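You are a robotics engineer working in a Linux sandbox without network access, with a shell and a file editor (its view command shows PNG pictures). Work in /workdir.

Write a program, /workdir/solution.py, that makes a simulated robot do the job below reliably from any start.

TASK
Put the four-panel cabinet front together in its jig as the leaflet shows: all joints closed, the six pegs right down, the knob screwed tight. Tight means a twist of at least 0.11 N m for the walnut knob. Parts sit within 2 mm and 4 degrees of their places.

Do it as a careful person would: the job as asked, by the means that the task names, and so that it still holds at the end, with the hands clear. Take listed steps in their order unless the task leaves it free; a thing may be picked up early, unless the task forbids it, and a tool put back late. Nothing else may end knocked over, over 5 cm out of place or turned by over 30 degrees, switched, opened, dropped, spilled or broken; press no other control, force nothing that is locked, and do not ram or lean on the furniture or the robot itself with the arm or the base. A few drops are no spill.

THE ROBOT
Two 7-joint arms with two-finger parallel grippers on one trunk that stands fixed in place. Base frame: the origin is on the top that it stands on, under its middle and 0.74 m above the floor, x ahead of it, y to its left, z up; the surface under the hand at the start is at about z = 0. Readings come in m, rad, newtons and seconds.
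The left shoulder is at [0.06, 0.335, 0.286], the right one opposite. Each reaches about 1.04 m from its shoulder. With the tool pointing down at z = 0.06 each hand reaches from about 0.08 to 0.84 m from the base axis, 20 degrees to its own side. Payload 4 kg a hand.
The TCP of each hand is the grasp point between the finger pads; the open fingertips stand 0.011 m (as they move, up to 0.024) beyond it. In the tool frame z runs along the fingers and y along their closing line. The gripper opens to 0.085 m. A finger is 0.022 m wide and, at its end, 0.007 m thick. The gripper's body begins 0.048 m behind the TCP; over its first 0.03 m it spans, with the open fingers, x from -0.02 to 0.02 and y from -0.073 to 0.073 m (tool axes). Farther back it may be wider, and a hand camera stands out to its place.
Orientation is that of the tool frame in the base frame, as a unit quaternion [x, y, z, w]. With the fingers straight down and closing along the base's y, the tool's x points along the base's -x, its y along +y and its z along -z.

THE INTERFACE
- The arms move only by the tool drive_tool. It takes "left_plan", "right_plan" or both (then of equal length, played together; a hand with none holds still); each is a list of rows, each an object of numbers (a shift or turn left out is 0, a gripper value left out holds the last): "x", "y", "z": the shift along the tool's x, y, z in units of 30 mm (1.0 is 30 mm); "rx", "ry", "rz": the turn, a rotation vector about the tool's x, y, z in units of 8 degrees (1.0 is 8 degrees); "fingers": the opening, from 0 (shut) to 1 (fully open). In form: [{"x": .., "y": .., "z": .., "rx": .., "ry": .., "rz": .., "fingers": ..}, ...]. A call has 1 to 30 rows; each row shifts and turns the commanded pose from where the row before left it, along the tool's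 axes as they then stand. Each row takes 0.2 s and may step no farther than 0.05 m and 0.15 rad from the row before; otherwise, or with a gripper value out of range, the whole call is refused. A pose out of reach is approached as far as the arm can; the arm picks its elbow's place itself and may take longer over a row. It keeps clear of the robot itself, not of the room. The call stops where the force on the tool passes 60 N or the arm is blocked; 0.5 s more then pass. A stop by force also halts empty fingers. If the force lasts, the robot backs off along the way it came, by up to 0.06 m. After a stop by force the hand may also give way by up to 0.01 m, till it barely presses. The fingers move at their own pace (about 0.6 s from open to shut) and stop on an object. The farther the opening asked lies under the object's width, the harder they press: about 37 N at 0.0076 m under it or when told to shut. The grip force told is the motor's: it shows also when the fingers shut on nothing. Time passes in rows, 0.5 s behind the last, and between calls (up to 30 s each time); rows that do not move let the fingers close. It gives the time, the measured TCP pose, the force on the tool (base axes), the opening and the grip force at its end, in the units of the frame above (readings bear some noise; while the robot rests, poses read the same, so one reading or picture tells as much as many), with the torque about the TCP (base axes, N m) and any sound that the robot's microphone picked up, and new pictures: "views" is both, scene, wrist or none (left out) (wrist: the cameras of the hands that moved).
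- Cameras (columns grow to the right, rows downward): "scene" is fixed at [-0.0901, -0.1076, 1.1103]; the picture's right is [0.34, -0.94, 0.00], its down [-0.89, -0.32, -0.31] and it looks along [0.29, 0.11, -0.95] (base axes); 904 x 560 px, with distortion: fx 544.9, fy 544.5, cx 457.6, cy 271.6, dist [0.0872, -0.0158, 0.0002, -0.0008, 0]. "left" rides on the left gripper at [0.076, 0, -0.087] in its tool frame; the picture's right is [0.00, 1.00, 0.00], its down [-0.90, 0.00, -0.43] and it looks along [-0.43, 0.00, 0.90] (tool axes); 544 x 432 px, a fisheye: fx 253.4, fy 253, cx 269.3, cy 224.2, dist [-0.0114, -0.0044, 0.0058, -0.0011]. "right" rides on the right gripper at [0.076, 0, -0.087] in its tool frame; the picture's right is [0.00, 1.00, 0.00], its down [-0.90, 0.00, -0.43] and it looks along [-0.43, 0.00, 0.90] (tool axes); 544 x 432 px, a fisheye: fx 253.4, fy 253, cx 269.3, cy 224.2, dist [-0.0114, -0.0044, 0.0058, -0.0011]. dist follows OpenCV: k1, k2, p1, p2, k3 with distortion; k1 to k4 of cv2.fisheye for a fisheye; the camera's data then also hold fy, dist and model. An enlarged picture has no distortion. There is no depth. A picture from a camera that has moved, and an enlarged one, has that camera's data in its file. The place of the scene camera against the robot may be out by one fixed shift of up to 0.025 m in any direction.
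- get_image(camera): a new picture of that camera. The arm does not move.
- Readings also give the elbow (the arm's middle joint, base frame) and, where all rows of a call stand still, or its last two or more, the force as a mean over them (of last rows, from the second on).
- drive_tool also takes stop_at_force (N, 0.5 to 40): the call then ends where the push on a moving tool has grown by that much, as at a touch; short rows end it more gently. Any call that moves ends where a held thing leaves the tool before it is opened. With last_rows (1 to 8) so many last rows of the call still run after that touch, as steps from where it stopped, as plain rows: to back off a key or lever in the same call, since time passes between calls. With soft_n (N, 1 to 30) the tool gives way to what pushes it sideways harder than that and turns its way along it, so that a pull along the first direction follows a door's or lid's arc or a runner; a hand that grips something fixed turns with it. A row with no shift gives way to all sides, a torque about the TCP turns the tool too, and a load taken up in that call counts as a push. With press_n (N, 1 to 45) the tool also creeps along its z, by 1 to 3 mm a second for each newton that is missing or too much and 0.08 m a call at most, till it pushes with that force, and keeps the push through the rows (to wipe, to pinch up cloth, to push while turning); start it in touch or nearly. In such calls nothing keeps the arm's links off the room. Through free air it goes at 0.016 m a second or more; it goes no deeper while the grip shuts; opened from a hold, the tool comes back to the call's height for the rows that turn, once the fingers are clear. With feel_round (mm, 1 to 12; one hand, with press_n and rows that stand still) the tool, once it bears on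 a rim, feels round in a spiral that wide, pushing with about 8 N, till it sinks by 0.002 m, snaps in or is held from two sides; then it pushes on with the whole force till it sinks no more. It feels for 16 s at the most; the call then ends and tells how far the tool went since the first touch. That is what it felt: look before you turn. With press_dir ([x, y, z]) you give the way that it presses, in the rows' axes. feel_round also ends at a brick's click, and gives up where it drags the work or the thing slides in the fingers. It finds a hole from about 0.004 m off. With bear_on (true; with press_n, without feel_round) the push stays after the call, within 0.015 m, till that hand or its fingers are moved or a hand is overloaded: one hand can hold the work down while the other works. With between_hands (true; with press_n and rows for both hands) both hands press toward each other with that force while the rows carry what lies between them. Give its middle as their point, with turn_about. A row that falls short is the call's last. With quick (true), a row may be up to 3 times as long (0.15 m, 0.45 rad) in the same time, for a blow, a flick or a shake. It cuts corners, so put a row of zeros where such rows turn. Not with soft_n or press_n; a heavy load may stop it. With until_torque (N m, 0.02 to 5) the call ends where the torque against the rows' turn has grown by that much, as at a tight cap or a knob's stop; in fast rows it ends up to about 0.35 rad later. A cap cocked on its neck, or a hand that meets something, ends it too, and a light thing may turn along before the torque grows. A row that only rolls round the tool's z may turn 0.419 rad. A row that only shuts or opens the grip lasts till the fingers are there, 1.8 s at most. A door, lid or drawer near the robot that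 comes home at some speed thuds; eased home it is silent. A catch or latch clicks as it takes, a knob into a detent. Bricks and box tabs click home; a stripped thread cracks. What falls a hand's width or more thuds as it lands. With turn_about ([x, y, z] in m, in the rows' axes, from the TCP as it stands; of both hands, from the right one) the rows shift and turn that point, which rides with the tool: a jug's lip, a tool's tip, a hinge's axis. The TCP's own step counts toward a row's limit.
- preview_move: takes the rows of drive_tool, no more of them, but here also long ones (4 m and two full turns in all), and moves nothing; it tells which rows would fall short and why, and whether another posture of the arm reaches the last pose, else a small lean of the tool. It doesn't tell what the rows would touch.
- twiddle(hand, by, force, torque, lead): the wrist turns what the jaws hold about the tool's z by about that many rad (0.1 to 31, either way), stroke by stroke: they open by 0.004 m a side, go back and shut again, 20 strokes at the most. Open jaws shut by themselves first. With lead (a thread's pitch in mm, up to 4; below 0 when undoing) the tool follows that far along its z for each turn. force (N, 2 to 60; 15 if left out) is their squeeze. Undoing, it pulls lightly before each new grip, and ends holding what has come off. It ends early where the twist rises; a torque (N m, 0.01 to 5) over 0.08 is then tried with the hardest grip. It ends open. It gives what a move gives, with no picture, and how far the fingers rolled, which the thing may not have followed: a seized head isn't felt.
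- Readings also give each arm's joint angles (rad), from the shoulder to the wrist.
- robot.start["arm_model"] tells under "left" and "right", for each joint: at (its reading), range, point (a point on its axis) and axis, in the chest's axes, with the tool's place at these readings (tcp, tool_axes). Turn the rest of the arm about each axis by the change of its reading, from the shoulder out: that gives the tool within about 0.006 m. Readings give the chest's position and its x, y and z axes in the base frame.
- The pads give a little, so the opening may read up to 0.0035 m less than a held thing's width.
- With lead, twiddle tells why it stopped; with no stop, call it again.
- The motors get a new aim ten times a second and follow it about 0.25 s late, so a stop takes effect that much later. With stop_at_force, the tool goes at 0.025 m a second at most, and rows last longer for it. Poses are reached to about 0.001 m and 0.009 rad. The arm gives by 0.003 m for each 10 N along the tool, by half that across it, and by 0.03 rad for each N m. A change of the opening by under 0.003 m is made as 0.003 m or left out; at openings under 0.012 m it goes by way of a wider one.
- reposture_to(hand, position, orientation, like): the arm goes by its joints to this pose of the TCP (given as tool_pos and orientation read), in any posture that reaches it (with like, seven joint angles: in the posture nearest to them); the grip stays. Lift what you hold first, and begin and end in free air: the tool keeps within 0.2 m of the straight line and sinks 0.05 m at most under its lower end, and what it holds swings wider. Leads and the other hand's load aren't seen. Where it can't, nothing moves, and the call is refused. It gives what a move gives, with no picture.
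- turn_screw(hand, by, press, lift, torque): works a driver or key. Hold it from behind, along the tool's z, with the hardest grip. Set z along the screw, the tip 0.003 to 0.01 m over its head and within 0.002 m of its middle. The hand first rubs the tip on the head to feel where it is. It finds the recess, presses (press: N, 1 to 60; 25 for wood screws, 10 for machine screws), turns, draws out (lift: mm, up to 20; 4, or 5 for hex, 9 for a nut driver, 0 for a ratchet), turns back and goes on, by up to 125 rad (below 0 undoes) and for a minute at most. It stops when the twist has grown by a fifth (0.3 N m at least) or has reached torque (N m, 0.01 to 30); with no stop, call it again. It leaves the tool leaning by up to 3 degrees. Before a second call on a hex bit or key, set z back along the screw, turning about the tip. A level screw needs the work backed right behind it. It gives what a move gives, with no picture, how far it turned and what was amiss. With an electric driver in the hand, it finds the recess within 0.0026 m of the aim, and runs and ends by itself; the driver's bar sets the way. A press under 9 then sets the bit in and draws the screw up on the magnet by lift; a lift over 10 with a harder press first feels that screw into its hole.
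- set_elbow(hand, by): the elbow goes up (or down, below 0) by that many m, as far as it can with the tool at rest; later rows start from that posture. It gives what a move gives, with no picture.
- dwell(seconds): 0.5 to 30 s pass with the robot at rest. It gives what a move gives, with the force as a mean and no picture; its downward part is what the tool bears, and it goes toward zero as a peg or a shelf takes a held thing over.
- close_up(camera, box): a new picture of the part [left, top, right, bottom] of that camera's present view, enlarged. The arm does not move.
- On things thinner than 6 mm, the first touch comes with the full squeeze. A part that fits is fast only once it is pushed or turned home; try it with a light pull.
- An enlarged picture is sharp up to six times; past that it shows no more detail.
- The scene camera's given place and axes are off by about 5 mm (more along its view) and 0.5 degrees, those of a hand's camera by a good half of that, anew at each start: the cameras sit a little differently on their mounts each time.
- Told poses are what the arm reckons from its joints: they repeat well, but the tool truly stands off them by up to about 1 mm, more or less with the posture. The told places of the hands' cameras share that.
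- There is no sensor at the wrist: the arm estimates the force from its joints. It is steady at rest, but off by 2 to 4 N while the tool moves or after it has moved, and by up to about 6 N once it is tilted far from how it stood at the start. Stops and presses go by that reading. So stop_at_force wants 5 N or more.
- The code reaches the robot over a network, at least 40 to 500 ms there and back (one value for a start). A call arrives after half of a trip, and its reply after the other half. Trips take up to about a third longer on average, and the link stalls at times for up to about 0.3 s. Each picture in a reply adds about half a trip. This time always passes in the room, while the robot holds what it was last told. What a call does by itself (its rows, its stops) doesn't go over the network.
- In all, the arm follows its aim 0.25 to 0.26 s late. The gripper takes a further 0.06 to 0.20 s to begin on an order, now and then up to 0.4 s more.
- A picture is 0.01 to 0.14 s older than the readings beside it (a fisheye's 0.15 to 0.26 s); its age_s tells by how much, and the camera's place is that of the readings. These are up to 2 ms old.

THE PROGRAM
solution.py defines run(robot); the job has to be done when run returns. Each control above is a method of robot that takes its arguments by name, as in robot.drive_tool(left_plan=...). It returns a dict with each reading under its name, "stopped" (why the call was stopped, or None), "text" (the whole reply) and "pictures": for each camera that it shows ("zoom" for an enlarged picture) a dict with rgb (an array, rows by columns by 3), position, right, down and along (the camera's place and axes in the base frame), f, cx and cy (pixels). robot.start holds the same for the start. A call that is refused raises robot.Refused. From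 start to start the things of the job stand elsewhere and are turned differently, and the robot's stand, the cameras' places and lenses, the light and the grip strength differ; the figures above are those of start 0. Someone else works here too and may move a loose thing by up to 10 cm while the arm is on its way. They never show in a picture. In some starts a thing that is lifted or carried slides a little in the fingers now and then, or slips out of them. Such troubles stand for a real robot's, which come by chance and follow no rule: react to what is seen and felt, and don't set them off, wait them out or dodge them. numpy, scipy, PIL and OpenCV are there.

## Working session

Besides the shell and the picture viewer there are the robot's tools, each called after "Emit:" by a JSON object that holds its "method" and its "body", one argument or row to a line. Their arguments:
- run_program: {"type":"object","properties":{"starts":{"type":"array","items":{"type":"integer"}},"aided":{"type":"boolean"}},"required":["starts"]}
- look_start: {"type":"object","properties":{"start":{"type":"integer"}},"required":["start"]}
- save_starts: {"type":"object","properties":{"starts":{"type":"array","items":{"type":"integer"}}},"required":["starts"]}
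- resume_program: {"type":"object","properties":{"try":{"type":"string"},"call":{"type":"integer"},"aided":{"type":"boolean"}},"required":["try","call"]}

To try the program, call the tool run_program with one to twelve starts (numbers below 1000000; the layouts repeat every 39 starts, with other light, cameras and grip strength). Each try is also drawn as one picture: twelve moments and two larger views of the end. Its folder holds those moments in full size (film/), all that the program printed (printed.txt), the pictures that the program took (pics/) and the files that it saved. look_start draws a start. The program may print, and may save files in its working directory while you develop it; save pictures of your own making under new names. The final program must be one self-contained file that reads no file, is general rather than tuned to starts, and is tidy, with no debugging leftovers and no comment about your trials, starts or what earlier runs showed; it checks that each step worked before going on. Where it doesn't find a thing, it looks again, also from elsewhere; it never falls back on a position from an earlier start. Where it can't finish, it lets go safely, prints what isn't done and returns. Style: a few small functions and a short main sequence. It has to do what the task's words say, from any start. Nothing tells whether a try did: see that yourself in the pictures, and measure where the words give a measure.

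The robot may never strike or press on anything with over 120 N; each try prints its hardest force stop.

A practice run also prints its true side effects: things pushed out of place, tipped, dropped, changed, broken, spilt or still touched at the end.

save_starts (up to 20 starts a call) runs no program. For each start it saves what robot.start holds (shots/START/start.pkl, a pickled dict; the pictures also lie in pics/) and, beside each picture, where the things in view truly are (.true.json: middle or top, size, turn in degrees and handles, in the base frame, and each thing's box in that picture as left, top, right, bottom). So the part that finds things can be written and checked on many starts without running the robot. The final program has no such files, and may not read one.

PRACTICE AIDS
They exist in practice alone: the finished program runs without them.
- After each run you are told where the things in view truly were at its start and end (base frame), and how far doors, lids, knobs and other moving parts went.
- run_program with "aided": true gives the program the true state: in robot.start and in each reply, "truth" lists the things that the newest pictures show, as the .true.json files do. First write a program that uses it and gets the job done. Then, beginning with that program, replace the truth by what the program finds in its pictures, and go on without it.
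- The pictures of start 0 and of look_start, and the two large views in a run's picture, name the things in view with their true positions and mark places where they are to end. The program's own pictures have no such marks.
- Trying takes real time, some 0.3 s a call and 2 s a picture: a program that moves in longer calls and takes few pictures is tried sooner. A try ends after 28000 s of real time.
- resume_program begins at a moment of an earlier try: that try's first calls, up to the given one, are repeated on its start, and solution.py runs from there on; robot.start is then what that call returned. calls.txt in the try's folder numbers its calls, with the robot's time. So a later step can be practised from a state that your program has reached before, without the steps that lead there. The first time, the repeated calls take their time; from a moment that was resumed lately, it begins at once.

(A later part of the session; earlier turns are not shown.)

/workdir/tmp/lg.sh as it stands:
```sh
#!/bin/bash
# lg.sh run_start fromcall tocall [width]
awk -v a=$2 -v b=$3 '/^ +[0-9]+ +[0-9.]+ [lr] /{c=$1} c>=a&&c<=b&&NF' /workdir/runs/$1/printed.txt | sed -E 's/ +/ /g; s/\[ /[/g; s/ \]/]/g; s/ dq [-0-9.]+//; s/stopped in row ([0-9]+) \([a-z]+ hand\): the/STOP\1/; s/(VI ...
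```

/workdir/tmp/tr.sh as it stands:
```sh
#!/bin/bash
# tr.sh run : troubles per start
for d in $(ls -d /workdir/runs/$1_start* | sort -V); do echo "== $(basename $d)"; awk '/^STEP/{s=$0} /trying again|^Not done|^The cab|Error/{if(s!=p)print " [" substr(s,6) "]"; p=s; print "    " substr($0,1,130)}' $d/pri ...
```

Emit:
{"method": "run_program", "body": {
  "starts": [49,57,69,71,75,1,2,3,6,13,23,24],
  "aided": true
}}

```text
start 49: the program ran to its end; ended at 687 s after 316 calls; force stops 0; side effects: none; picture: runs/014_start49/film.png
truly, at the start (base frame, m): plain stile middle [0.372, 0.206, 0.01], turned -2.0 degrees; knob stile middle [0.374, 0.273, 0.014], turned -3.0 degrees; end rail middle [0.088, 0.186, 0.01], turned -176.0 degrees; double-grooved rail middle [0.214, 0.448, 0.01], turned -11.0 degrees; end rail middle [0.646, 0.379, 0.01], turned 118.0 degrees; muntin bar middle [0.183, -0.23, 0.01], turned -100.0 degrees; raised panel middle [0.389, -0.234, 0.01], turned -72.0 degrees; raised panel middle [0.278, -0.238, 0.01], turned -99.0 degrees; muntin bar middle [0.422, -0.352, 0.01], turned -89.0 degrees; raised panel middle [0.346, -0.355, 0.01], turned -91.0 degrees; raised panel middle [0.24, -0.366, 0.01], turned -102.0 degrees; draw peg middle [0.496, -0.165, 0.029], turned -97.0 degrees; draw peg middle [0.492, -0.2, 0.029], turned -97.0 degrees; draw peg middle [0.488, -0.234, 0.029], turned -97.0 degrees; draw peg middle [0.483, -0.269, 0.029], turned -97.0 degrees; draw peg middle [0.479, -0.304, 0.029], turned -97.0 degrees
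truly, at the end (base frame, m): plain stile middle [0.422, 0.002, 0.022], turned -90.0 degrees; knob stile middle [0.374, 0.273, 0.014], turned -3.0 degrees; end rail middle [0.353, 0.116, 0.022], turned -90.0 degrees; double-grooved rail middle [0.353, 0.002, 0.022], turned -90.0 degrees; end rail middle [0.353, -0.112, 0.022], turned 91.0 degrees; muntin bar middle [0.353, -0.055, 0.022], turned -89.0 degrees; raised panel middle [0.309, -0.173, 0.019], turned -11.0 degrees; raised panel middle [0.386, -0.055, 0.022], turned -90.0 degrees; muntin bar middle [0.353, 0.059, 0.022], turned 91.0 degrees; raised panel middle [0.386, 0.059, 0.022], turned 90.0 degrees; raised panel middle [0.32, 0.059, 0.022], turned -91.0 degrees; draw peg middle [0.496, -0.165, 0.029], turned -97.0 degrees; draw peg middle [0.492, -0.2, 0.029], turned -97.0 degrees; draw peg middle [0.488, -0.234, 0.029], turned -97.0 degrees; draw peg middle [0.483, -0.269, 0.029], turned -97.0 degrees; draw peg middle [0.479, -0.304, 0.029], turned -97.0 degrees

start 57: the program ran to its end; ended at 1054 s after 462 calls; force stops 0; side effects: none; picture: runs/014_start57/film.png
truly, at the start (base frame, m): plain stile middle [0.373, 0.203, 0.01], turned 0.0 degrees; knob stile middle [0.295, 0.276, 0.014], turned -5.0 degrees; end rail middle [0.335, 0.384, 0.01], turned -65.0 degrees; double-grooved rail middle [0.553, 0.428, 0.01], turned -125.0 degrees; end rail middle [0.26, 0.508, 0.01], turned -111.0 degrees; muntin bar middle [0.4, -0.233, 0.01], turned -97.0 degrees; raised panel middle [0.332, -0.243, 0.01], turned -80.0 degrees; raised panel middle [0.152, -0.229, 0.01], turned -59.0 degrees; muntin bar middle [0.295, -0.5, 0.01], turned 119.0 degrees; raised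 panel middle [0.376, -0.366, 0.01], turned -102.0 degrees; raised panel middle [0.173, -0.359, 0.01], turned -84.0 degrees; draw peg middle [0.493, -0.185, 0.029], turned -96.0 degrees; draw peg middle [0.489, -0.22, 0.029], turned -96.0 degrees; draw peg middle [0.486, -0.255, 0.029], turned -96.0 degrees; draw peg middle [0.482, -0.29, 0.029], turned -96.0 degrees; draw peg middle [0.478, -0.324, 0.029], turned -96.0 degrees
truly, at the end (base frame, m): plain stile middle [0.422, 0.002, 0.022], turned -90.0 degrees; knob stile middle [0.285, 0.002, 0.026], turned 90.0 degrees; end rail middle [0.354, 0.116, 0.022], turned -90.0 degrees; double-grooved rail middle [0.353, 0.002, 0.022], turned -90.0 degrees; end rail middle [0.353, -0.112, 0.022], turned 90.0 degrees; muntin bar middle [0.353, 0.059, 0.022], turned -91.0 degrees; raised panel middle [0.385, 0.059, 0.022], turned -91.0 degrees; raised panel middle [0.322, 0.059, 0.022], turned 90.0 degrees; muntin bar middle [0.353, -0.055, 0.022], turned 90.0 degrees; raised panel middle [0.384, -0.055, 0.022], turned -90.0 degrees; raised panel middle [0.321, -0.055, 0.022], turned -90.0 degrees; draw peg middle [0.417, -0.112, 0.035], turned -79.0 degrees; draw peg middle [0.416, 0.002, 0.035], turned -92.0 degrees; draw peg middle [0.417, 0.116, 0.035], turned -71.0 degrees; draw peg middle [0.291, 0.116, 0.035], turned -34.0 degrees; draw peg middle [0.291, 0.002, 0.035], turned -32.0 degrees

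start 69: the program ran to its end; ended at 874 s after 450 calls; force stops 0; side effects: none; picture: runs/014_start69/film.png
truly, at the start (base frame, m): plain stile middle [0.415, 0.198, 0.01], turned 1.0 degrees; knob stile middle [0.35, 0.273, 0.014], turned 2.0 degrees; end rail middle [0.27, 0.348, 0.01], turned 76.0 degrees; double-grooved rail middle [0.652, 0.344, 0.01], turned -158.0 degrees; end rail middle [0.269, 0.503, 0.01], turned 151.0 degrees; muntin bar middle [0.214, -0.479, 0.01], turned 160.0 degrees; raised panel middle [0.345, -0.238, 0.01], turned -101.0 degrees; raised panel middle [0.256, -0.237, 0.01], turned -95.0 degrees; muntin bar middle [0.138, -0.101, 0.01], turned -24.0 degrees; raised panel middle [0.335, -0.372, 0.01], turned -91.0 degrees; raised panel middle [0.162, -0.37, 0.01], turned -97.0 degrees; draw peg middle [0.461, -0.242, 0.029], turned -101.0 degrees; draw peg middle [0.455, -0.276, 0.029], turned -101.0 degrees; draw peg middle [0.448, -0.31, 0.029], turned -101.0 degrees; draw peg middle [0.441, -0.345, 0.029], turned -101.0 degrees; draw peg middle [0.434, -0.379, 0.029], turned -101.0 degrees
truly, at the end (base frame, m): plain stile middle [0.422, 0.002, 0.022], turned -90.0 degrees; knob stile middle [0.284, 0.001, 0.026], turned 90.0 degrees; end rail middle [0.353, -0.112, 0.022], turned 90.0 degrees; double-grooved rail middle [0.353, 0.002, 0.022], turned -90.0 degrees; end rail middle [0.354, 0.116, 0.022], turned -90.0 degrees; muntin bar middle [0.353, 0.059, 0.022], turned -90.0 degrees; raised panel middle [0.384, 0.059, 0.022], turned -90.0 degrees; raised panel middle [0.321, 0.058, 0.022], turned -90.0 degrees; muntin bar middle [0.353, -0.055, 0.022], turned -90.0 degrees; raised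 panel middle [0.384, -0.055, 0.022], turned 90.0 degrees; raised panel middle [0.321, -0.055, 0.022], turned -90.0 degrees; draw peg middle [0.416, -0.112, 0.035], turned -99.0 degrees; draw peg middle [0.417, 0.002, 0.035], turned -97.0 degrees; draw peg middle [0.417, 0.116, 0.035], turned -63.0 degrees; draw peg middle [0.298, 0.109, 0.045], turned -26.0 degrees; draw peg middle [0.432, -0.391, 0.029], turned -113.0 degrees

start 71: the program ran to its end; ended at 477 s after 257 calls; force stops 0; side effects: none; picture: runs/014_start71/film.png
truly, at the start (base frame, m): plain stile middle [0.373, 0.162, 0.01], turned 0.0 degrees; knob stile middle [0.244, 0.391, 0.014], turned -53.0 degrees; end rail middle [0.171, 0.179, 0.01], turned 6.0 degrees; double-grooved rail middle [0.578, 0.268, 0.01], turned -8.0 degrees; end rail middle [0.429, 0.392, 0.01], turned 124.0 degrees; muntin bar middle [0.593, -0.406, 0.01], turned 89.0 degrees; raised panel middle [0.323, -0.288, 0.01], turned -90.0 degrees; raised panel middle [0.179, -0.175, 0.01], turned -88.0 degrees; muntin bar middle [0.16, -0.452, 0.01], turned 11.0 degrees; raised panel middle [0.376, -0.402, 0.01], turned -81.0 degrees; raised panel middle [0.179, -0.317, 0.01], turned -68.0 degrees; draw peg middle [0.46, -0.264, 0.029], turned -90.0 degrees; draw peg middle [0.46, -0.299, 0.029], turned -90.0 degrees; draw peg middle [0.46, -0.334, 0.029], turned -90.0 degrees; draw peg middle [0.46, -0.369, 0.029], turned -90.0 degrees; draw peg middle [0.46, -0.404, 0.029], turned -90.0 degrees
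truly, at the end (base frame, m): plain stile middle [0.422, -0.048, 0.022], turned -90.0 degrees; knob stile middle [0.244, 0.391, 0.014], turned -53.0 degrees; end rail middle [0.353, -0.162, 0.022], turned 91.0 degrees; double-grooved rail middle [0.353, -0.048, 0.022], turned -90.0 degrees; end rail middle [0.354, 0.066, 0.022], turned -90.0 degrees; muntin bar middle [0.353, 0.009, 0.022], turned -88.0 degrees; raised panel middle [0.386, -0.105, 0.022], turned -90.0 degrees; raised panel middle [0.179, -0.175, 0.01], turned -88.0 degrees; muntin bar middle [0.296, -0.106, 0.023], turned 90.0 degrees; raised panel middle [0.386, 0.009, 0.022], turned 90.0 degrees; raised panel middle [0.179, -0.317, 0.01], turned -68.0 degrees; draw peg middle [0.46, -0.264, 0.029], turned -90.0 degrees; draw peg middle [0.46, -0.299, 0.029], turned -90.0 degrees; draw peg middle [0.46, -0.334, 0.029], turned -90.0 degrees; draw peg middle [0.46, -0.369, 0.029], turned -90.0 degrees; draw peg middle [0.46, -0.404, 0.029], turned -90.0 degrees

start 75: the program ran to its end; ended at 1179 s after 457 calls; force stops 0; side effects: none; picture: runs/014_start75/film.png
truly, at the start (base frame, m): plain stile middle [0.151, 0.227, 0.01], turned -1.0 degrees; knob stile middle [0.505, 0.097, 0.014], turned -85.0 degrees; end rail middle [0.198, 0.455, 0.01], turned 80.0 degrees; double-grooved rail middle [0.519, 0.421, 0.01], turned -175.0 degrees; end rail middle [0.381, 0.259, 0.01], turned 117.0 degrees; muntin bar middle [0.215, -0.441, 0.01], turned 172.0 degrees; raised panel middle [0.348, -0.253, 0.01], turned -95.0 degrees; raised panel middle [0.166, -0.168, 0.01], turned -64.0 degrees; muntin bar middle [0.454, -0.434, 0.01], turned -124.0 degrees; raised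 panel middle [0.354, -0.365, 0.01], turned -92.0 degrees; raised panel middle [0.152, -0.359, 0.01], turned -94.0 degrees; draw peg middle [0.505, -0.13, 0.029], turned -111.0 degrees; draw peg middle [0.492, -0.163, 0.029], turned -111.0 degrees; draw peg middle [0.479, -0.196, 0.029], turned -111.0 degrees; draw peg middle [0.467, -0.228, 0.029], turned -111.0 degrees; draw peg middle [0.454, -0.261, 0.029], turned -111.0 degrees
truly, at the end (base frame, m): plain stile middle [0.422, 0.002, 0.022], turned -90.0 degrees; knob stile middle [0.285, 0.003, 0.026], turned 90.0 degrees; end rail middle [0.353, -0.112, 0.022], turned 90.0 degrees; double-grooved rail middle [0.353, 0.002, 0.022], turned 90.0 degrees; end rail middle [0.354, 0.116, 0.022], turned -90.0 degrees; muntin bar middle [0.353, -0.054, 0.022], turned -90.0 degrees; raised panel middle [0.384, 0.059, 0.022], turned -90.0 degrees; raised panel middle [0.321, 0.059, 0.022], turned -90.0 degrees; muntin bar middle [0.353, 0.059, 0.022], turned -90.0 degrees; raised panel middle [0.384, -0.054, 0.022], turned 90.0 degrees; raised panel middle [0.321, -0.054, 0.022], turned -90.0 degrees; draw peg middle [0.416, -0.112, 0.035], turned -101.0 degrees; draw peg middle [0.417, 0.002, 0.035], turned -101.0 degrees; draw peg middle [0.417, 0.116, 0.035], turned -57.0 degrees; draw peg middle [0.291, 0.117, 0.035], turned -56.0 degrees; draw peg middle [0.29, 0.003, 0.035], turned -56.0 degrees

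start 1: the program ran to its end; ended at 1122 s after 464 calls; force stops 0; side effects: none; picture: runs/014_start1/film.png
truly, at the start (base frame, m): plain stile middle [0.488, 0.078, 0.01], turned -91.0 degrees; knob stile middle [0.185, 0.205, 0.014], turned -2.0 degrees; end rail middle [0.318, 0.312, 0.01], turned -89.0 degrees; double-grooved rail middle [0.487, 0.374, 0.01], turned 150.0 degrees; end rail middle [0.319, 0.435, 0.01], turned 166.0 degrees; muntin bar middle [0.483, -0.487, 0.01], turned -38.0 degrees; raised panel middle [0.346, -0.244, 0.01], turned -94.0 degrees; raised panel middle [0.144, -0.176, 0.01], turned -62.0 degrees; muntin bar middle [0.303, -0.531, 0.01], turned -141.0 degrees; raised panel middle [0.341, -0.358, 0.01], turned -99.0 degrees; raised panel middle [0.199, -0.396, 0.01], turned -76.0 degrees; draw peg middle [0.421, -0.204, 0.029], turned -89.0 degrees; draw peg middle [0.422, -0.239, 0.029], turned -89.0 degrees; draw peg middle [0.422, -0.274, 0.029], turned -89.0 degrees; draw peg middle [0.423, -0.309, 0.029], turned -89.0 degrees; draw peg middle [0.423, -0.344, 0.029], turned -89.0 degrees
truly, at the end (base frame, m): plain stile middle [0.422, 0.002, 0.022], turned -90.0 degrees; knob stile middle [0.285, 0.001, 0.026], turned 90.0 degrees; end rail middle [0.353, 0.116, 0.022], turned -90.0 degrees; double-grooved rail middle [0.353, 0.001, 0.022], turned 90.0 degrees; end rail middle [0.353, -0.112, 0.022], turned 90.0 degrees; muntin bar middle [0.353, 0.058, 0.022], turned 90.0 degrees; raised panel middle [0.384, 0.059, 0.022], turned -90.0 degrees; raised panel middle [0.321, 0.058, 0.022], turned -90.0 degrees; muntin bar middle [0.353, -0.056, 0.022], turned -90.0 degrees; raised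 panel middle [0.384, -0.055, 0.022], turned -90.0 degrees; raised panel middle [0.321, -0.056, 0.022], turned -90.0 degrees; draw peg middle [0.416, -0.113, 0.035], turned -102.0 degrees; draw peg middle [0.416, 0.002, 0.035], turned -56.0 degrees; draw peg middle [0.416, 0.116, 0.035], turned -34.0 degrees; draw peg middle [0.29, 0.115, 0.035], turned -33.0 degrees; draw peg middle [0.291, 0.001, 0.035], turned -33.0 degrees

start 2: the program ran to its end; ended at 788 s after 394 calls; force stops 0; side effects: none; picture: runs/014_start2/film.png
truly, at the start (base frame, m): plain stile middle [0.187, 0.136, 0.01], turned -163.0 degrees; knob stile middle [0.504, 0.203, 0.014], turned -179.0 degrees; end rail middle [0.485, 0.326, 0.01], turned -152.0 degrees; double-grooved rail middle [0.426, 0.141, 0.01], turned -99.0 degrees; end rail middle [0.251, 0.321, 0.01], turned -12.0 degrees; muntin bar middle [0.487, -0.605, 0.01], turned -96.0 degrees; raised panel middle [0.326, -0.323, 0.01], turned -87.0 degrees; raised panel middle [0.207, -0.34, 0.01], turned -68.0 degrees; muntin bar middle [0.22, -0.562, 0.01], turned 24.0 degrees; raised panel middle [0.333, -0.455, 0.01], turned -87.0 degrees; raised panel middle [0.228, -0.466, 0.01], turned -98.0 degrees; draw peg middle [0.409, -0.329, 0.029], turned -90.0 degrees; draw peg middle [0.409, -0.364, 0.029], turned -90.0 degrees; draw peg middle [0.409, -0.399, 0.029], turned -90.0 degrees; draw peg middle [0.409, -0.434, 0.029], turned -90.0 degrees; draw peg middle [0.409, -0.469, 0.029], turned -90.0 degrees
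truly, at the end (base frame, m): plain stile middle [0.422, -0.098, 0.022], turned -90.0 degrees; knob stile middle [0.504, 0.203, 0.014], turned -179.0 degrees; end rail middle [0.351, 0.016, 0.022], turned -91.0 degrees; double-grooved rail middle [0.353, -0.097, 0.022], turned -91.0 degrees; end rail middle [0.353, -0.212, 0.022], turned 90.0 degrees; muntin bar middle [0.352, -0.155, 0.022], turned -90.0 degrees; raised panel middle [0.384, -0.155, 0.022], turned 90.0 degrees; raised panel middle [0.284, -0.153, 0.022], turned 79.0 degrees; muntin bar middle [0.352, -0.04, 0.022], turned 89.0 degrees; raised panel middle [0.384, -0.041, 0.022], turned 89.0 degrees; raised panel middle [0.32, -0.04, 0.022], turned 89.0 degrees; draw peg middle [0.409, -0.329, 0.029], turned -90.0 degrees; draw peg middle [0.409, -0.364, 0.029], turned -90.0 degrees; draw peg middle [0.41, -0.398, 0.029], turned -78.0 degrees; draw peg middle [0.409, -0.434, 0.029], turned -90.0 degrees; draw peg middle [0.409, -0.469, 0.029], turned -90.0 degrees

start 3: the program ran to its end; ended at 978 s after 446 calls; force stops 0; side effects: none; picture: runs/014_start3/film.png
truly, at the start (base frame, m): plain stile middle [0.296, 0.304, 0.01], turned 3.0 degrees; knob stile middle [0.28, 0.366, 0.014], turned 0.0 degrees; end rail middle [0.331, 0.449, 0.01], turned 90.0 degrees; double-grooved rail middle [0.496, 0.572, 0.01], turned 156.0 degrees; end rail middle [0.196, 0.536, 0.01], turned -166.0 degrees; muntin bar middle [0.135, -0.074, 0.01], turned -109.0 degrees; raised panel middle [0.332, -0.127, 0.01], turned -87.0 degrees; raised panel middle [0.258, -0.132, 0.01], turned -93.0 degrees; muntin bar middle [0.291, -0.415, 0.01], turned 122.0 degrees; raised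 panel middle [0.336, -0.269, 0.01], turned -89.0 degrees; raised panel middle [0.233, -0.303, 0.01], turned -91.0 degrees; draw peg middle [0.436, -0.155, 0.029], turned -98.0 degrees; draw peg middle [0.431, -0.189, 0.029], turned -98.0 degrees; draw peg middle [0.426, -0.224, 0.029], turned -98.0 degrees; draw peg middle [0.421, -0.259, 0.029], turned -98.0 degrees; draw peg middle [0.417, -0.293, 0.029], turned -98.0 degrees
truly, at the end (base frame, m): plain stile middle [0.422, 0.102, 0.022], turned -90.0 degrees; knob stile middle [0.284, 0.103, 0.026], turned 90.0 degrees; end rail middle [0.353, 0.216, 0.022], turned -90.0 degrees; double-grooved rail middle [0.353, 0.102, 0.022], turned 90.0 degrees; end rail middle [0.353, -0.011, 0.022], turned 89.0 degrees; muntin bar middle [0.353, 0.159, 0.022], turned -90.0 degrees; raised panel middle [0.384, 0.045, 0.022], turned -90.0 degrees; raised panel middle [0.384, 0.159, 0.022], turned -90.0 degrees; muntin bar middle [0.353, 0.046, 0.022], turned 90.0 degrees; raised panel middle [0.321, 0.159, 0.022], turned -90.0 degrees; raised panel middle [0.321, 0.046, 0.022], turned -90.0 degrees; draw peg middle [0.416, -0.012, 0.035], turned -79.0 degrees; draw peg middle [0.416, 0.102, 0.035], turned -56.0 degrees; draw peg middle [0.416, 0.216, 0.035], turned -57.0 degrees; draw peg middle [0.29, 0.217, 0.035], turned -56.0 degrees; draw peg middle [0.29, 0.103, 0.035], turned -34.0 degrees

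start 6: the program ran to its end; ended at 1178 s after 459 calls; force stops 0; side effects: none; picture: runs/014_start6/film.png
truly, at the start (base frame, m): plain stile middle [0.361, 0.236, 0.01], turned 9.0 degrees; knob stile middle [0.295, 0.329, 0.014], turned 2.0 degrees; end rail middle [0.251, 0.504, 0.01], turned 102.0 degrees; double-grooved rail middle [0.552, 0.403, 0.01], turned 162.0 degrees; end rail middle [0.222, 0.421, 0.01], turned -74.0 degrees; muntin bar middle [0.404, -0.258, 0.01], turned -86.0 degrees; raised panel middle [0.343, -0.246, 0.01], turned -92.0 degrees; raised panel middle [0.166, -0.248, 0.01], turned -119.0 degrees; muntin bar middle [0.597, -0.394, 0.01], turned -111.0 degrees; raised panel middle [0.337, -0.356, 0.01], turned -90.0 degrees; raised panel middle [0.205, -0.393, 0.01], turned -94.0 degrees; draw peg middle [0.455, -0.213, 0.029], turned -90.0 degrees; draw peg middle [0.455, -0.248, 0.029], turned -90.0 degrees; draw peg middle [0.455, -0.283, 0.029], turned -90.0 degrees; draw peg middle [0.455, -0.318, 0.029], turned -90.0 degrees; draw peg middle [0.455, -0.353, 0.029], turned -90.0 degrees
truly, at the end (base frame, m): plain stile middle [0.422, 0.002, 0.022], turned -90.0 degrees; knob stile middle [0.285, 0.001, 0.026], turned 90.0 degrees; end rail middle [0.354, 0.116, 0.022], turned -90.0 degrees; double-grooved rail middle [0.353, 0.002, 0.022], turned 90.0 degrees; end rail middle [0.353, -0.112, 0.022], turned 90.0 degrees; muntin bar middle [0.353, 0.059, 0.022], turned -90.0 degrees; raised panel middle [0.384, 0.059, 0.022], turned -90.0 degrees; raised panel middle [0.321, 0.058, 0.022], turned -90.0 degrees; muntin bar middle [0.353, -0.056, 0.022], turned 90.0 degrees; raised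 panel middle [0.384, -0.055, 0.022], turned 90.0 degrees; raised panel middle [0.321, -0.056, 0.022], turned 90.0 degrees; draw peg middle [0.416, -0.112, 0.035], turned -103.0 degrees; draw peg middle [0.416, 0.002, 0.035], turned -56.0 degrees; draw peg middle [0.416, 0.116, 0.035], turned -34.0 degrees; draw peg middle [0.291, 0.116, 0.035], turned -33.0 degrees; draw peg middle [0.291, 0.001, 0.035], turned -33.0 degrees

start 13: the program ran to its end; ended at 1087 s after 470 calls; force stops 0; side effects: none; picture: runs/014_start13/film.png
truly, at the start (base frame, m): plain stile middle [0.372, 0.195, 0.01], turned 0.0 degrees; knob stile middle [0.343, 0.276, 0.014], turned -173.0 degrees; end rail middle [0.303, 0.342, 0.01], turned -90.0 degrees; double-grooved rail middle [0.458, 0.438, 0.01], turned 129.0 degrees; end rail middle [0.256, 0.501, 0.01], turned 18.0 degrees; muntin bar middle [0.413, -0.242, 0.01], turned -90.0 degrees; raised panel middle [0.342, -0.224, 0.01], turned -97.0 degrees; raised panel middle [0.196, -0.242, 0.01], turned -97.0 degrees; muntin bar middle [0.346, -0.527, 0.01], turned 144.0 degrees; raised panel middle [0.326, -0.364, 0.01], turned -89.0 degrees; raised panel middle [0.196, -0.357, 0.01], turned -102.0 degrees; draw peg middle [0.46, -0.227, 0.029], turned -86.0 degrees; draw peg middle [0.463, -0.262, 0.029], turned -86.0 degrees; draw peg middle [0.465, -0.297, 0.029], turned -86.0 degrees; draw peg middle [0.468, -0.332, 0.029], turned -86.0 degrees; draw peg middle [0.471, -0.367, 0.029], turned -86.0 degrees
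truly, at the end (base frame, m): plain stile middle [0.422, 0.002, 0.022], turned -90.0 degrees; knob stile middle [0.285, 0.001, 0.026], turned 90.0 degrees; end rail middle [0.353, -0.112, 0.022], turned 90.0 degrees; double-grooved rail middle [0.353, 0.002, 0.022], turned 90.0 degrees; end rail middle [0.353, 0.116, 0.022], turned -90.0 degrees; muntin bar middle [0.353, -0.055, 0.022], turned -90.0 degrees; raised panel middle [0.385, 0.059, 0.022], turned -90.0 degrees; raised panel middle [0.321, 0.058, 0.022], turned 90.0 degrees; muntin bar middle [0.353, 0.059, 0.022], turned -90.0 degrees; raised panel middle [0.384, -0.055, 0.022], turned 90.0 degrees; raised panel middle [0.321, -0.056, 0.022], turned -90.0 degrees; draw peg middle [0.417, 0.002, 0.035], turned -58.0 degrees; draw peg middle [0.416, 0.116, 0.035], turned -34.0 degrees; draw peg middle [0.291, 0.115, 0.035], turned -34.0 degrees; draw peg middle [0.291, 0.001, 0.035], turned -33.0 degrees; draw peg middle [0.29, -0.112, 0.035], turned -32.0 degrees

start 23: the program ran to its end; ended at 1114 s after 490 calls; force stops 0; side effects: none; picture: runs/014_start23/film.png
truly, at the start (base frame, m): plain stile middle [0.37, 0.207, 0.01], turned -6.0 degrees; knob stile middle [0.397, 0.285, 0.014], turned 1.0 degrees; end rail middle [0.225, 0.413, 0.01], turned -8.0 degrees; double-grooved rail middle [0.651, 0.356, 0.01], turned -52.0 degrees; end rail middle [0.375, 0.487, 0.01], turned 58.0 degrees; muntin bar middle [0.408, -0.265, 0.01], turned -93.0 degrees; raised panel middle [0.343, -0.24, 0.01], turned -81.0 degrees; raised panel middle [0.162, -0.236, 0.01], turned -121.0 degrees; muntin bar middle [0.534, -0.477, 0.01], turned 155.0 degrees; raised panel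 middle [0.333, -0.366, 0.01], turned -103.0 degrees; raised panel middle [0.206, -0.37, 0.01], turned -94.0 degrees; draw peg middle [0.484, -0.229, 0.029], turned -89.0 degrees; draw peg middle [0.485, -0.264, 0.029], turned -89.0 degrees; draw peg middle [0.485, -0.299, 0.029], turned -89.0 degrees; draw peg middle [0.486, -0.334, 0.029], turned -89.0 degrees; draw peg middle [0.487, -0.369, 0.029], turned -89.0 degrees
truly, at the end (base frame, m): plain stile middle [0.422, 0.002, 0.022], turned -90.0 degrees; knob stile middle [0.285, 0.002, 0.026], turned 90.0 degrees; end rail middle [0.353, -0.112, 0.022], turned 90.0 degrees; double-grooved rail middle [0.353, 0.002, 0.022], turned -90.0 degrees; end rail middle [0.354, 0.116, 0.022], turned -90.0 degrees; muntin bar middle [0.353, 0.059, 0.022], turned -90.0 degrees; raised panel middle [0.385, 0.059, 0.022], turned -90.0 degrees; raised panel middle [0.321, 0.059, 0.022], turned -90.0 degrees; muntin bar middle [0.353, -0.055, 0.022], turned -90.0 degrees; raised panel middle [0.384, -0.055, 0.022], turned -90.0 degrees; raised panel middle [0.321, -0.055, 0.022], turned -90.0 degrees; draw peg middle [0.417, -0.112, 0.035], turned -57.0 degrees; draw peg middle [0.416, 0.002, 0.035], turned -57.0 degrees; draw peg middle [0.416, 0.116, 0.035], turned -34.0 degrees; draw peg middle [0.291, 0.116, 0.035], turned -34.0 degrees; draw peg middle [0.29, 0.002, 0.035], turned -33.0 degrees

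start 24: the program ran to its end; ended at 1227 s after 463 calls; force stops 0; side effects: none; picture: runs/014_start24/film.png
truly, at the start (base frame, m): plain stile middle [0.363, 0.199, 0.01], turned -1.0 degrees; knob stile middle [0.358, 0.274, 0.014], turned -4.0 degrees; end rail middle [0.56, 0.446, 0.01], turned 123.0 degrees; double-grooved rail middle [0.612, 0.262, 0.01], turned -100.0 degrees; end rail middle [0.173, 0.431, 0.01], turned -30.0 degrees; muntin bar middle [0.567, -0.376, 0.01], turned 112.0 degrees; raised panel middle [0.347, -0.244, 0.01], turned -77.0 degrees; raised panel middle [0.262, -0.244, 0.01], turned -81.0 degrees; muntin bar middle [0.103, -0.154, 0.01], turned 75.0 degrees; raised panel middle [0.364, -0.37, 0.01], turned 17.0 degrees; raised panel middle [0.179, -0.344, 0.01], turned -91.0 degrees; draw peg middle [0.456, -0.208, 0.029], turned -90.0 degrees; draw peg middle [0.456, -0.243, 0.029], turned -90.0 degrees; draw peg middle [0.457, -0.278, 0.029], turned -90.0 degrees; draw peg middle [0.457, -0.313, 0.029], turned -90.0 degrees; draw peg middle [0.457, -0.348, 0.029], turned -90.0 degrees
truly, at the end (base frame, m): plain stile middle [0.422, 0.002, 0.022], turned -90.0 degrees; knob stile middle [0.285, 0.002, 0.026], turned 90.0 degrees; end rail middle [0.354, 0.116, 0.022], turned -90.0 degrees; double-grooved rail middle [0.353, 0.002, 0.022], turned -90.0 degrees; end rail middle [0.353, -0.112, 0.022], turned 90.0 degrees; muntin bar middle [0.353, 0.059, 0.022], turned -90.0 degrees; raised panel middle [0.384, -0.055, 0.022], turned -90.0 degrees; raised panel middle [0.321, 0.059, 0.022], turned 90.0 degrees; muntin bar middle [0.353, -0.055, 0.022], turned 90.0 degrees; raised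 panel middle [0.385, 0.059, 0.022], turned 90.0 degrees; raised panel middle [0.321, -0.055, 0.022], turned -90.0 degrees; draw peg middle [0.417, -0.112, 0.035], turned -79.0 degrees; draw peg middle [0.417, 0.002, 0.035], turned -60.0 degrees; draw peg middle [0.417, 0.116, 0.035], turned -30.0 degrees; draw peg middle [0.291, 0.116, 0.035], turned -33.0 degrees; draw peg middle [0.29, 0.002, 0.035], turned -33.0 degrees
```

```bash
cd /workdir; tmp/tr.sh 014 | grep -v '^x\[close_up'
```

```text
== 014_start1
x[install call 119 clock 252.7 end rail -114]
x2    the end rail caught on its way in; trying again
xThe cabinet front is together.
== 014_start2
x[install call 135 clock 284.9 panel 57]
xthe panel slipped out of the fingers; trying again
x[install call 169 clock 353.5 panel -57]
xthe panel caught on its way in; trying again
x[install call 254 clock 522.1 panel 57]
x2    the panel slipped out of the fingers; trying again
x[install call 298 clock 603.3 panel -57]
xthe panel slipped out of the fingers; trying again
xthe panel is not in its lane; trying again
xthe panel or something else was in the way of the fingers; trying again
xthe panel caught on its way in; trying again
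xNot done, because the panel did not go home. Not fitted: knob stile, panel, knob, peg, peg, peg, peg, peg, peg.
== 014_start3
xThe cabinet front is together.
== 014_start6
xThe cabinet front is together.
== 014_start13
x[install call 99 clock 200.8 end rail 114]
xthe end rail was not between the fingers; trying again
xThe cabinet front is together.
== 014_start23
x[install call 82 clock 164.6 middle rail 0]
xthe middle rail slipped out of the fingers; trying again
x[install call 112 clock 214.7 end rail 114]
x2    the end rail slipped out of the fingers; trying again
x[install call 297 clock 580.3 panel -57]
xthe panel slipped out of the fingers; trying again
xThe cabinet front is together.
== 014_start24
x[install call 262 clock 593.5 panel -57]
xthe panel or something else was in the way of the fingers; trying again
xThe cabinet front is together.
== 014_start49
x[install call 120 clock 266.1 end rail -114]
xthe end rail had to be drawn within reach; trying again
x[install call 173 clock 393.3 panel -57]
x2    the panel slipped out of the fingers; trying again
x[install call 293 clock 644.0 panel -57]
x4    the panel is not where it was thought to be; trying again
xNot done, because the panel is not where it was thought to be. Not fitted: knob stile, panel, knob, peg, peg, peg, peg, peg, peg.
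== 014_start57
x[install call 260 clock 509.8 panel -57]
xthe panel had to be drawn within reach; trying again
xThe cabinet front is together.
== 014_start69
x[install call 118 clock 242.3 end rail -114]
x2    the end rail caught on its way in; trying again
x[install call 230 clock 458.1 muntin -57]
xthe muntin slipped out of the fingers; trying again
x[install call 289 clock 557.3 panel -57]
xthe panel had to be drawn within reach; trying again
x[drive_peg call 405 clock 793.0]
xa peg did not go right down; trying again
xthe peg does not stand in its place; trying again
x2    the fallen peg is not where it was thought to be; trying again
xNot done, because the fallen peg is not where it was thought to be. Not fitted: knob, peg, fallen peg, fallen peg.
== 014_start71
x[install call 220 clock 423.0 muntin -57]
xthe muntin slipped out of the fingers; trying again
x2    the muntin is not where it was thought to be; trying again
xthe muntin caught on its way in; trying again
xNot done, because the muntin is not where it was thought to be. Not fitted: knob stile, muntin, panel, panel, knob, peg, peg, peg,
== 014_start75
x[install call 115 clock 270.1 end rail -114]
xthe end rail slipped out of the fingers; trying again
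x[install call 268 clock 612.6 panel -57]
xthe panel had to be drawn within reach; trying again
xThe cabinet front is together.
```

```bash
cd /workdir && tmp/lg.sh 014_start1 126 146 150; echo; tmp/lg.sh 014_start69 128 133 150;  grep -h "^SLID" runs/014_start*/printed.txt | sed -E 's/ +/ /g' | awk '{k=$2; if($3!~/\[/)k=k $3; gsub(/.*\[ ?/,""); gsub(/\]/,""); printf "%s %.1f,%.1f,%.1f\n", k,$1,$2,$3}' | sort | awk '{a[$1]=a[$1]" "$2} END{for(k in a) if(k~/rail/)print k,a[k]}'
```

```text
 126 269.4 l move travel n16 to [321.7 -107.8 147.2] err [0.47 0.91 -0.] [-2. 2. 1.] w 32.1 F [-0.3 -0.2 -1.1] 
 127 271.8 l go set_down n 4 to [321.7 -107.8 69.2] err [-0.03 0.01 0.8] [-2. 2. 1.] w 32.1 F [0. 2.7 0.] 
 128 274.4 l feel set_down n 5 to [321.7 -107.8 47.2] err [0.47 -0.29 0.1] [2. -2. 3.] w 32.1 F [-0.4 0.3 2.4] 
 129 276.7 l let_go set_down n 4 to [321.7 -107.8 147.2] err [0.17 0.51 -0.8] [-2. -4. 3.] w 85.3 F [-0.3 0.2 0.1] 
 130 282.0 l move park n22 to [380. 560. 400.] err [-0.3 -0.1 2.5] [0. -4. 1.] w 85.3 F [-2.1 0.7 0.] 
 131 286.0 r move travel n16 to [321.7 -107.8 147.2] err [-0.03 1.11 0.7] [-4. -2. 3.] w 85.3 F [-0.6 2.5 -0.8] 
 VIEW 37 check_place
 MEASURE v37 rail end rail True moved [1.8 0.9] 0.4 jig [13.8 -108.09] 0.4 | end rail off [0.53 0.09] -179.9 z [0.012, 0.032] tilt 0
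 133 288.3 r come_down take n 2 to [323.5 -106.9 73.2] err [0.57 0.81 0.6] [4. -2. 2.] w 42.0 F [0.2 -1.5 2.1] 
 134 290.5 r feel come_down n 6 to [323.5 -106.9 47.2] err [0.87 0.11 0.2] [4. -2. 2.] w 42.0 F [0.7 0.2 0.6] 
 135 293.0 r fingers 0.0 err [0.07 0.91 0.4] w 32.1 F [0.6 0.1 -0.9] 
 136 296.1 r feel slide_in n14 to [363.2 -110.5 47.2] err [-21.66 -0.46 0.4] [-6. 14. 4.] w 32.1 F [-0.3 -0.2 -1.2] STOP11 force on the tool change
 137 298.4 r let_go slide_in n 4 to [342.5 -110.6 147.6] err [-1.83 -0.15 -0.09] [8. -12. -2.] w 84.8 F [0.2 1.3 -1.] 
SLID end rail [28.84 -114.6 12.4]
the end rail caught on its way in; trying again
 VIEW 38 check_place
 MEASURE v38 rail end rail True moved [-1.2 0.35] 0.2 jig [30.1 -111.98] 0.9 | end rail off [0.81 0.13] 179.6 z [0.012, 0.032] tilt 0
 139 300.7 r come_down take n 2 to [339.8 -110.9 73.2] err [0.09 0.27 0.1] [-4. -4. -5.] w 41.6 F [-1.6 0.7 0.4] 
 140 302.9 r feel come_down n 6 to [339.8 -110.9 47.2] err [0.59 -0.33 0.3] [2. 4. -5.] w 41.6 F [-1.6 -0.1 1.6] 
 141 304.3 r fingers 0.0 err [0.39 -0.13 0.2] w 32.1 F [-2.1 -0.5 2.1] 
 142 307.9 r feel slide_in n17 to [363.2 -110.5 47.2] err [-22.26 -0.86 0.2] [-4. 14. 2.] w 32.1 F [-2.3 1.2 0.1] STOP14 force on the tool change
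 143 310.2 r let_go slide_in n 4 to [341.9 -111.1 147.4] err [-1.84 0.6 0.51] [2. -12. 2.] w 85.3 F [-1.3 0. -1.7] 
SLID end rail [28.24 -114.92 12.2]
the end rail caught on its way in; trying again
 VIEW 39 check_place
 MEASURE v39 rail end rail True moved [-0.99 0.64] 0.4 jig [29.71 -112.02] 1.0 | end rail off [0.42 0.1] 179.8 z [0.012, 0.032] tilt 0
 145 312.6 r come_down take n 2 to [339.4 -110.9 73.2] err [0.38 0.5 0.2] [4. 2. -7.] w 42.4 F [0.5 1.7 0.3] 
 146 314.6 r feel come_down n 6 to [339.4 -110.9 47.2] err [0.48 0.7 -0.8] [4. 2. -7.] w 42.4 F [0.9 -0.6 2.] 

 128 261.1 l feel set_down n 5 to [327.4 -107.3 49.] err [-0.27 -0.27 0.32] [-0. -1. 1.] w 32.0 F [-0.2 -0.7 0.7] 
 129 263.4 l let_go set_down n 4 to [342.8 -107.4 147.4] err [-0.36 -0.49 0.23] [4. 3. 1.] w 85.2 F [-0.1 -1.6 -0.3] 
 130 268.8 l move park n20 to [380. 560. 400.] err [2.4 -0.3 -0.5] [-1. -4. -3.] w 85.2 F [0. -1. -1.3] 
 131 272.8 r move travel n13 to [322.5 -107.3 147.2] err [-0.15 0.41 0.9] [-0. -0. -3.] w 85.2 F [1. 0.2 -1.1] 
 VIEW 37 check_place
 MEASURE v37 rail end rail True moved [0.19 -1.97] 1.4 jig [12.2 -110.97] 1.4 | end rail off [-0.26 -2.28] -178.9 z [0.012, 0.032] tilt 0
 133 274.5 r come_down take n 2 to [322.7 -109.3 73.2] err [-0.64 -0.02 1.2] [2. -2. -2.] w 41.6 F [0.7 0.7 -0.9] 
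endrail  25.1,-113.6,12.8 25.9,-114.5,12.6 28.2,-114.9,12.2 28.8,-114.6,12.4 39.4,-114.3,12.4 39.7,-114.3,12.5 40.8,-114.0,11.2 40.9,-113.7,11.7 41.0,114.2,12.8 41.3,113.8,11.6 41.3,114.3,12.6 41.4,113.7,13.0 41.4,114.1,12.3 41.4,114.3,11.8 41.6,-114.2,12.2 41.6,114.4,12.2 41.8,-114.6,11.5 41.9,-113.8,12.5 41.9,-114.0,12.4 41.9,-114.1,13.0 41.9,-114.3,11.5 41.9,114.1,12.8 42.1,113.8,12.2 42.4,114.0,11.8 42.5,113.7,12.0 42.7,-114.0,11.9 42.9,-114.2,11.6 43.0,114.6,12.4
middlerail  41.1,0.1,11.7 41.2,0.6,11.9 41.5,0.1,12.1 41.5,0.7,11.8 41.7,-0.6,12.4 41.9,-0.1,12.1 42.0,-0.0,12.2 42.0,-0.7,12.3 42.2,0.9,12.0 42.5,0.5,11.5 42.8,0.5,12.5 43.0,0.6,12.0
```

```bash
cd /workdir && tmp/lg.sh 014_start2 298 400 150 | grep -v "come_down take\| go \|fingers 0.0\|let_go" | cut -c1-170
```

```text
 299 609.6 r move travel n26 to [232.7 -395.3 108.9] err [-0.05 0.1 -0.74] [0. -1. -2.] w 85.0 F [-1.7 1.8 -1.5] 
 VIEW 60 check_place
 MEASURE v60 panel True moved [-2.43 -1.74] 0.0 jig [-103.26 -243.14] 112.1 | raised panel off [0.57 -0.74] -180.0 z [0.0, 0.019] tilt 0
 302 612.9 r feel come_down n 6 to [212.5 -352.9 26.3] err [-0.3 0.33 0.25] [2. -0. 0.] w 62.4 F [-1.8 3. -1.5] 
the panel slipped out of the fingers; trying again
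 306 621.0 r move travel n 8 to [163.7 -359.1 253.] err [-0.91 0.2 0.1] [-1. -4. -0.] w 85.0 F [-0.2 0.9 -1.6] 
 VIEW 61 look_at
 308 624.0 r move travel n 6 to [240. -421. 119.8] err [0.34 -0.08 -1.17] [5. 8. -2.] w 85.0 F [-1.6 1. 0.3] 
 VIEW 62 check_place
 MEASURE v62 panel True moved [-1. 0.75] 1.6 jig [-86.75 -285.63] 113.8 | raised panel off [0. -0.25] 179.6 z [0.0, 0.019] tilt 0
 311 627.2 r feel come_down n 6 to [227.5 -391.2 26.7] err [-0.17 -0.22 0.5] [-2. -4. -2.] w 62.4 F [-1.7 1.9 0.8] 
 314 637.6 r move travel n24 to [246.3 -114.7 131.8] err [0.4 0.35 0.43] [-0. -1. -1.] w 52.3 F [0.4 -1.2 1.8] 
 316 640.9 r feel set_down n 5 to [246.2 -146. 38.7] err [-0.34 -0.38 0.6] [-1. -2. 1.] w 52.3 F [1.6 0. 4.8] 
 318 645.9 r move travel n 4 to [246.3 -126.7 136.] err [-1.08 -0.03 -0.17] [0. 3. 2.] w 85.0 F [0.5 2.3 -1.3] 
 VIEW 63 check_place
 MEASURE v63 panel True moved [-0.6 -1.5] 0.0 jig [-65.6 -58.5] 90.0 | raised panel off [-0.38 -0.17] -0.1 z [0.012, 0.031] tilt 0
 321 649.3 r feel come_down n 6 to [245.7 -128.2 36.] err [-0.27 0.77 -0.17] [0. 3. 1.] w 62.4 F [1. 1. 3.1] 
 323 656.4 r feel slide_in n23 to [256. -127.5 36.] err [-0.08 0.89 0.03] [1. 4. 0.] w 52.6 F [-1.9 1.9 -0.4] 
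 324 657.6 r fingers 56.6 err [-0.08 0.79 0.03] w 57.3 F [-1.9 1.8 -0.7] 
 325 660.4 r feel slide_in n 8 to [295. -126.6 36.] err [-3.48 1.2 -0.57] [3. 8. -3.] w 58.5 F [-8. 1.8 2.3] 
SLID panel [-19.77 -55.74 11.35]
 327 664.1 r move travel n 2 to [248.4 -134.4 139.3] err [-0.03 -0.52 -0.18] [-0. -8. 4.] w 85.0 F [1.1 -0.3 1.8] 
 328 665.7 r come_down push_home n 2 to [248.1 -149.6 66.9] err [-0.18 0.75 -0.] [-0. -0. 0.] w 0.0 F [-0.3 -0.1 1.6] 
 329 667.5 r feel come_down n 6 to [248.1 -149.6 40.9] err [-0.88 0.25 1.3] [-2. 1. -0.] w 0.0 F [-0.3 1.6 5.5] 
 330 669.3 r feel push_home n12 to [281.7 -149.6 40.9] err [-33.86 1.15 1.2] [1. 10. 2.] w 0.0 F [-0.7 0.8 5.8] STOP5 force on the tool changed
PUSH panel reached -34.65
 331 671.1 r push_home close_up_ n 5 to [278.6 -134.2 139.3] err [0.04 -0.85 -0.48] [2. -3. 0.] w 85.0 F [-1.3 0.5 1.3] 
 VIEW 64 short_of_home
REAR panel 1.8 -33.45 36
the panel is not in its lane; trying again
 333 674.2 r move travel n11 to [219.3 -192.7 265.] err [-1.06 -0.53 -1.] [-0. -6. -4.] w 85.0 F [0.3 1.7 -1.] 
 VIEW 65 look_at
 335 677.9 r move travel n 6 to [291.8 -125.8 136.] err [1.83 -1.27 -0.07] [4. 1. -1.] w 85.0 F [-1.1 1.1 -1.9] 
 VIEW 66 check_place
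 MEASURE v66 panel True moved [-0.17 0.3] 1.0 jig [-26.4 -54.95] 77.1 | raised panel off [-0.17 0.3] 0.0 z [0.012, 0.032] tilt 1
 338 681.9 r feel come_down n 6 to [291.1 -125.4 36.] err [-0.32 -0.08 0.13] [-6. 1. 3.] w 62.4 F [-0.1 -0.3 1.7] 
 341 686.6 r move travel n 2 to [246.3 -126.7 136.] err [-0.38 -0.93 -0.67] [-1. -1. -5.] w 52.3 F [0.9 0. -1.4] 
 343 689.7 r feel set_down n 5 to [246.3 -126.7 36.] err [-0.08 0.67 0.03] [0. -0. 3.] w 52.3 F [-0.8 1.6 4.4] 
 VIEW 67 check_place
 MEASURE v67 panel True moved [0.17 0.3] 0.3 jig [-64.83 -56.7] 90.3 | raised panel off [0.39 -0.37] 0.1 z [0.012, 0.031] tilt 0
 347 695.2 r feel come_down n 6 to [246.3 -126.4 36.] err [-0.02 0.77 0.33] [-1. 1. -2.] w 62.4 F [-1.4 0.9 0.6] 
 349 702.0 r feel slide_in n22 to [256. -127.5 36.] err [-0.08 -0.01 0.53] [0. -0. 6.] w 52.6 F [-0.6 1.3 -0.1] 
 350 703.1 r fingers 56.6 err [-0.08 -0.01 0.53] w 57.3 F [-0.9 1.3 -0.1] 
 351 705.9 r feel slide_in n 8 to [295. -126.6 36.] err [-3.58 0.5 -0.47] [3. 14. -8.] w 58.5 F [-6.8 4.6 2.1] 
SLID panel [-20.16 -56.44 11.46]
 353 711.2 r REPOSTURE [0.38 0.6 -0.43 2.29 0.63 0.38 0.21] -> [0.19 -0.28 -0.82 1.55 0.7 1.09 -0.02] got [0.19 -0.28 -0.81 1.54 0.69 1.09 -0.02] 
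 354 713.7 r REPOSTURE [0.19 -0.28 -0.81 1.54 0.69 1.09 -0.02] -> [0.55 0.35 -0.49 2.15 0.35 0.89 0.29] got [0.55 0.35 -0.49 2.15 0.35 0.89 0.29] 
 355 715.1 r move travel n 1 to [248. -134.4 139.3] err [0.57 0.88 -0.18] [-0. -0. 1.] w 85.0 F [0.2 1.7 0.7] 
 356 716.1 r come_down push_home n 2 to [247.7 -149.6 66.9] err [-0.19 0.25 -0.5] [-2. -2. -4.] w 0.0 F [-1.8 0.7 1.7] 
 357 718.4 r feel come_down n 6 to [247.7 -149.6 40.9] err [-0.99 0.85 3.3] [-2. -2. -3.] w 0.0 F [1.2 -1.1 1.5] STOP6 force on the tool changed
the panel or something else was in the way of the fingers; trying again
 359 724.1 r move travel n14 to [219.4 -192.7 265.] err [0.07 0.07 -0.1] [-1. -4. -2.] w 85.0 F [1.6 0.1 0.1] 
 VIEW 68 look_at
 361 727.1 r move travel n 6 to [291.8 -125.8 136.] err [-0.07 0.13 -0.87] [-1. 2. -2.] w 85.0 F [-0.8 2. 0.] 
 VIEW 69 check_place
 MEASURE v69 panel True moved [0.03 0.26] 0.9 jig [-26.2 -54.99] 77.0 | raised panel off [0.03 0.26] -0.1 z [0.012, 0.031] tilt 0
 364 730.4 r feel come_down n 6 to [291.4 -125.5 36.] err [0.02 0.17 -0.67] [-1. 2. 4.] w 62.4 F [-0.9 0.6 0.4] 
 367 735.4 r move travel n 2 to [246.3 -126.7 136.] err [-0.18 -0.03 -0.77] [-0. -3. -1.] w 52.3 F [-0.4 0.6 -0.9] 
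 369 739.3 r feel set_down n 5 to [246.3 -126.7 36.] err [0.32 0.67 0.53] [1. 1. 1.] w 52.3 F [-0.3 2.3 0.1] 
 VIEW 70 check_place
 MEASURE v70 panel True moved [0.4 0.7] 0.0 jig [-64.6 -56.3] 90.0 | raised panel off [-0.38 0.03] -0.1 z [0.012, 0.031] tilt 0
 373 745.0 r feel come_down n 6 to [246.7 -126. 36.] err [-0.38 -0.03 -0.17] [-1. -1. 1.] w 63.2 F [0. 0.9 2.1] 
 375 751.8 r feel slide_in n22 to [256. -127.5 36.] err [0.32 -0.11 0.03] [0. -0. 3.] w 52.3 F [-0.8 2.2 1.2] 
 376 753.1 r fingers 56.3 err [0.32 -0.31 -0.07] w 56.6 F [-0.7 2.4 0.6] 
 377 755.8 r feel slide_in n 8 to [295. -126.6 36.] err [-4.18 0.4 -0.47] [3. 14. -8.] w 58.1 F [-11.1 3.3 2.1] 
SLID panel [-20.76 -56.54 11.46]
the panel caught on its way in; trying again
 379 759.6 r move travel n 1 to [290.5 -126.1 136.] err [0.34 0.33 -0.27] [1. 4. -3.] w 85.0 F [-0.7 1.5 0.2] 
 VIEW 71 check_place
 MEASURE v71 panel True moved [0.25 2.26] -0.5 jig [-20.83 -54.11] 89.0 | raised panel off [0.4 1.13] -0.2 z [0.012, 0.031] tilt 0
 382 762.8 r feel come_down n 6 to [291. -123.9 36.] err [0.44 -0.13 0.13] [-3. -6. -3.] w 63.2 F [0.9 2.3 0.3] 
 385 772.9 r feel slide_in n36 to [256. -127.5 36.] err [1.02 -0.01 -0.27] [-1. -7. 0.] w 52.3 F [1.4 1.4 -0.7] 
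 386 774.2 r fingers 56.3 err [0.82 -0.11 -0.27] w 56.6 F [1.3 1.4 -0.7] 
 387 777.0 r feel slide_in n 8 to [295. -126.6 36.] err [-4.08 0.8 -0.47] [0. 11. -6.] w 57.7 F [-12.1 4.9 2.8] 
SLID panel [-20.51 -56.21 11.53]
 389 780.6 r move travel n 2 to [247.7 -134.4 139.3] err [0.12 -0.22 -0.08] [-0. -6. -0.] w 85.0 F [-0.3 1.1 1.7] 
 390 782.2 r come_down push_home n 2 to [247.3 -149.5 66.9] err [-0.24 -0.45 -0.4] [-5. 4. -3.] w 0.0 F [-1. -0.1 2.3] 
 391 784.0 r feel come_down n 6 to [247.3 -149.5 40.9] err [-0.34 0.25 1.3] [4. -2. -1.] w 0.0 F [-1.7 0.2 4.6] 
 392 785.7 r feel push_home n12 to [281.7 -149.6 40.9] err [-33.66 0.95 1.7] [10. 7. 1.] w 0.0 F [-4.3 1.8 3.9] STOP5 force on the tool changed
PUSH panel reached -34.36
 393 787.4 r push_home close_up_ n 5 to [278.8 -134.2 139.3] err [0.45 -0.25 -1.08] [-7. -10. 1.] w 85.4 F [0.6 -0.5 0.9] 
 VIEW 72 short_of_home
REAR panel 2.2 -32.56 36
 TRUE raised panel [0.284, -0.153, 0.022] 79.0 x-home -36.7
END clock 787.4 calls 394 cpu 24.824556234
```

```bash
cd /workdir && cat tmp/vw.py; python3 tmp/vw.py tmp/a.jpg 014_start2:63,64,65,66,71,72
```

```text
"""vw.py out run:n run:n ... : montage of views"""
import sys;sys.path.insert(0,'tmp');from mock import *
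load(globals())
ims=[];C={}
for a in sys.argv[2:]:
    r,ns=a.split(':')
    V=C.setdefault(r,None) or read_views(r,globals());C[r]=V
    for n in ns.split(','):
        v=V[int(n)];im=v.picture['rgb'][...,::-1];h,w=im.shape[:2];s=min(600/w,450/h)
        im=cv2.resize(im,None,fx=s,fy=s,interpolation=cv2.INTER_AREA);o=np.zeros((450,600,3),np.uint8);o[:im.shape[0],:im.shape[1]]=im
        cv2.putText(o,f'{r} v{v.n} {v.tag[:40]}',(4,14),0,.45,(0,255,255),1);ims.append(o)
c=2 if len(ims)<=4 else 3
while len(ims)%c: ims.append(ims[0]*0)
cv2.imwrite(sys.argv[1],np.vstack([np.hstack(ims[i:i+c]) for i in range(0,len(ims),c)]))
```

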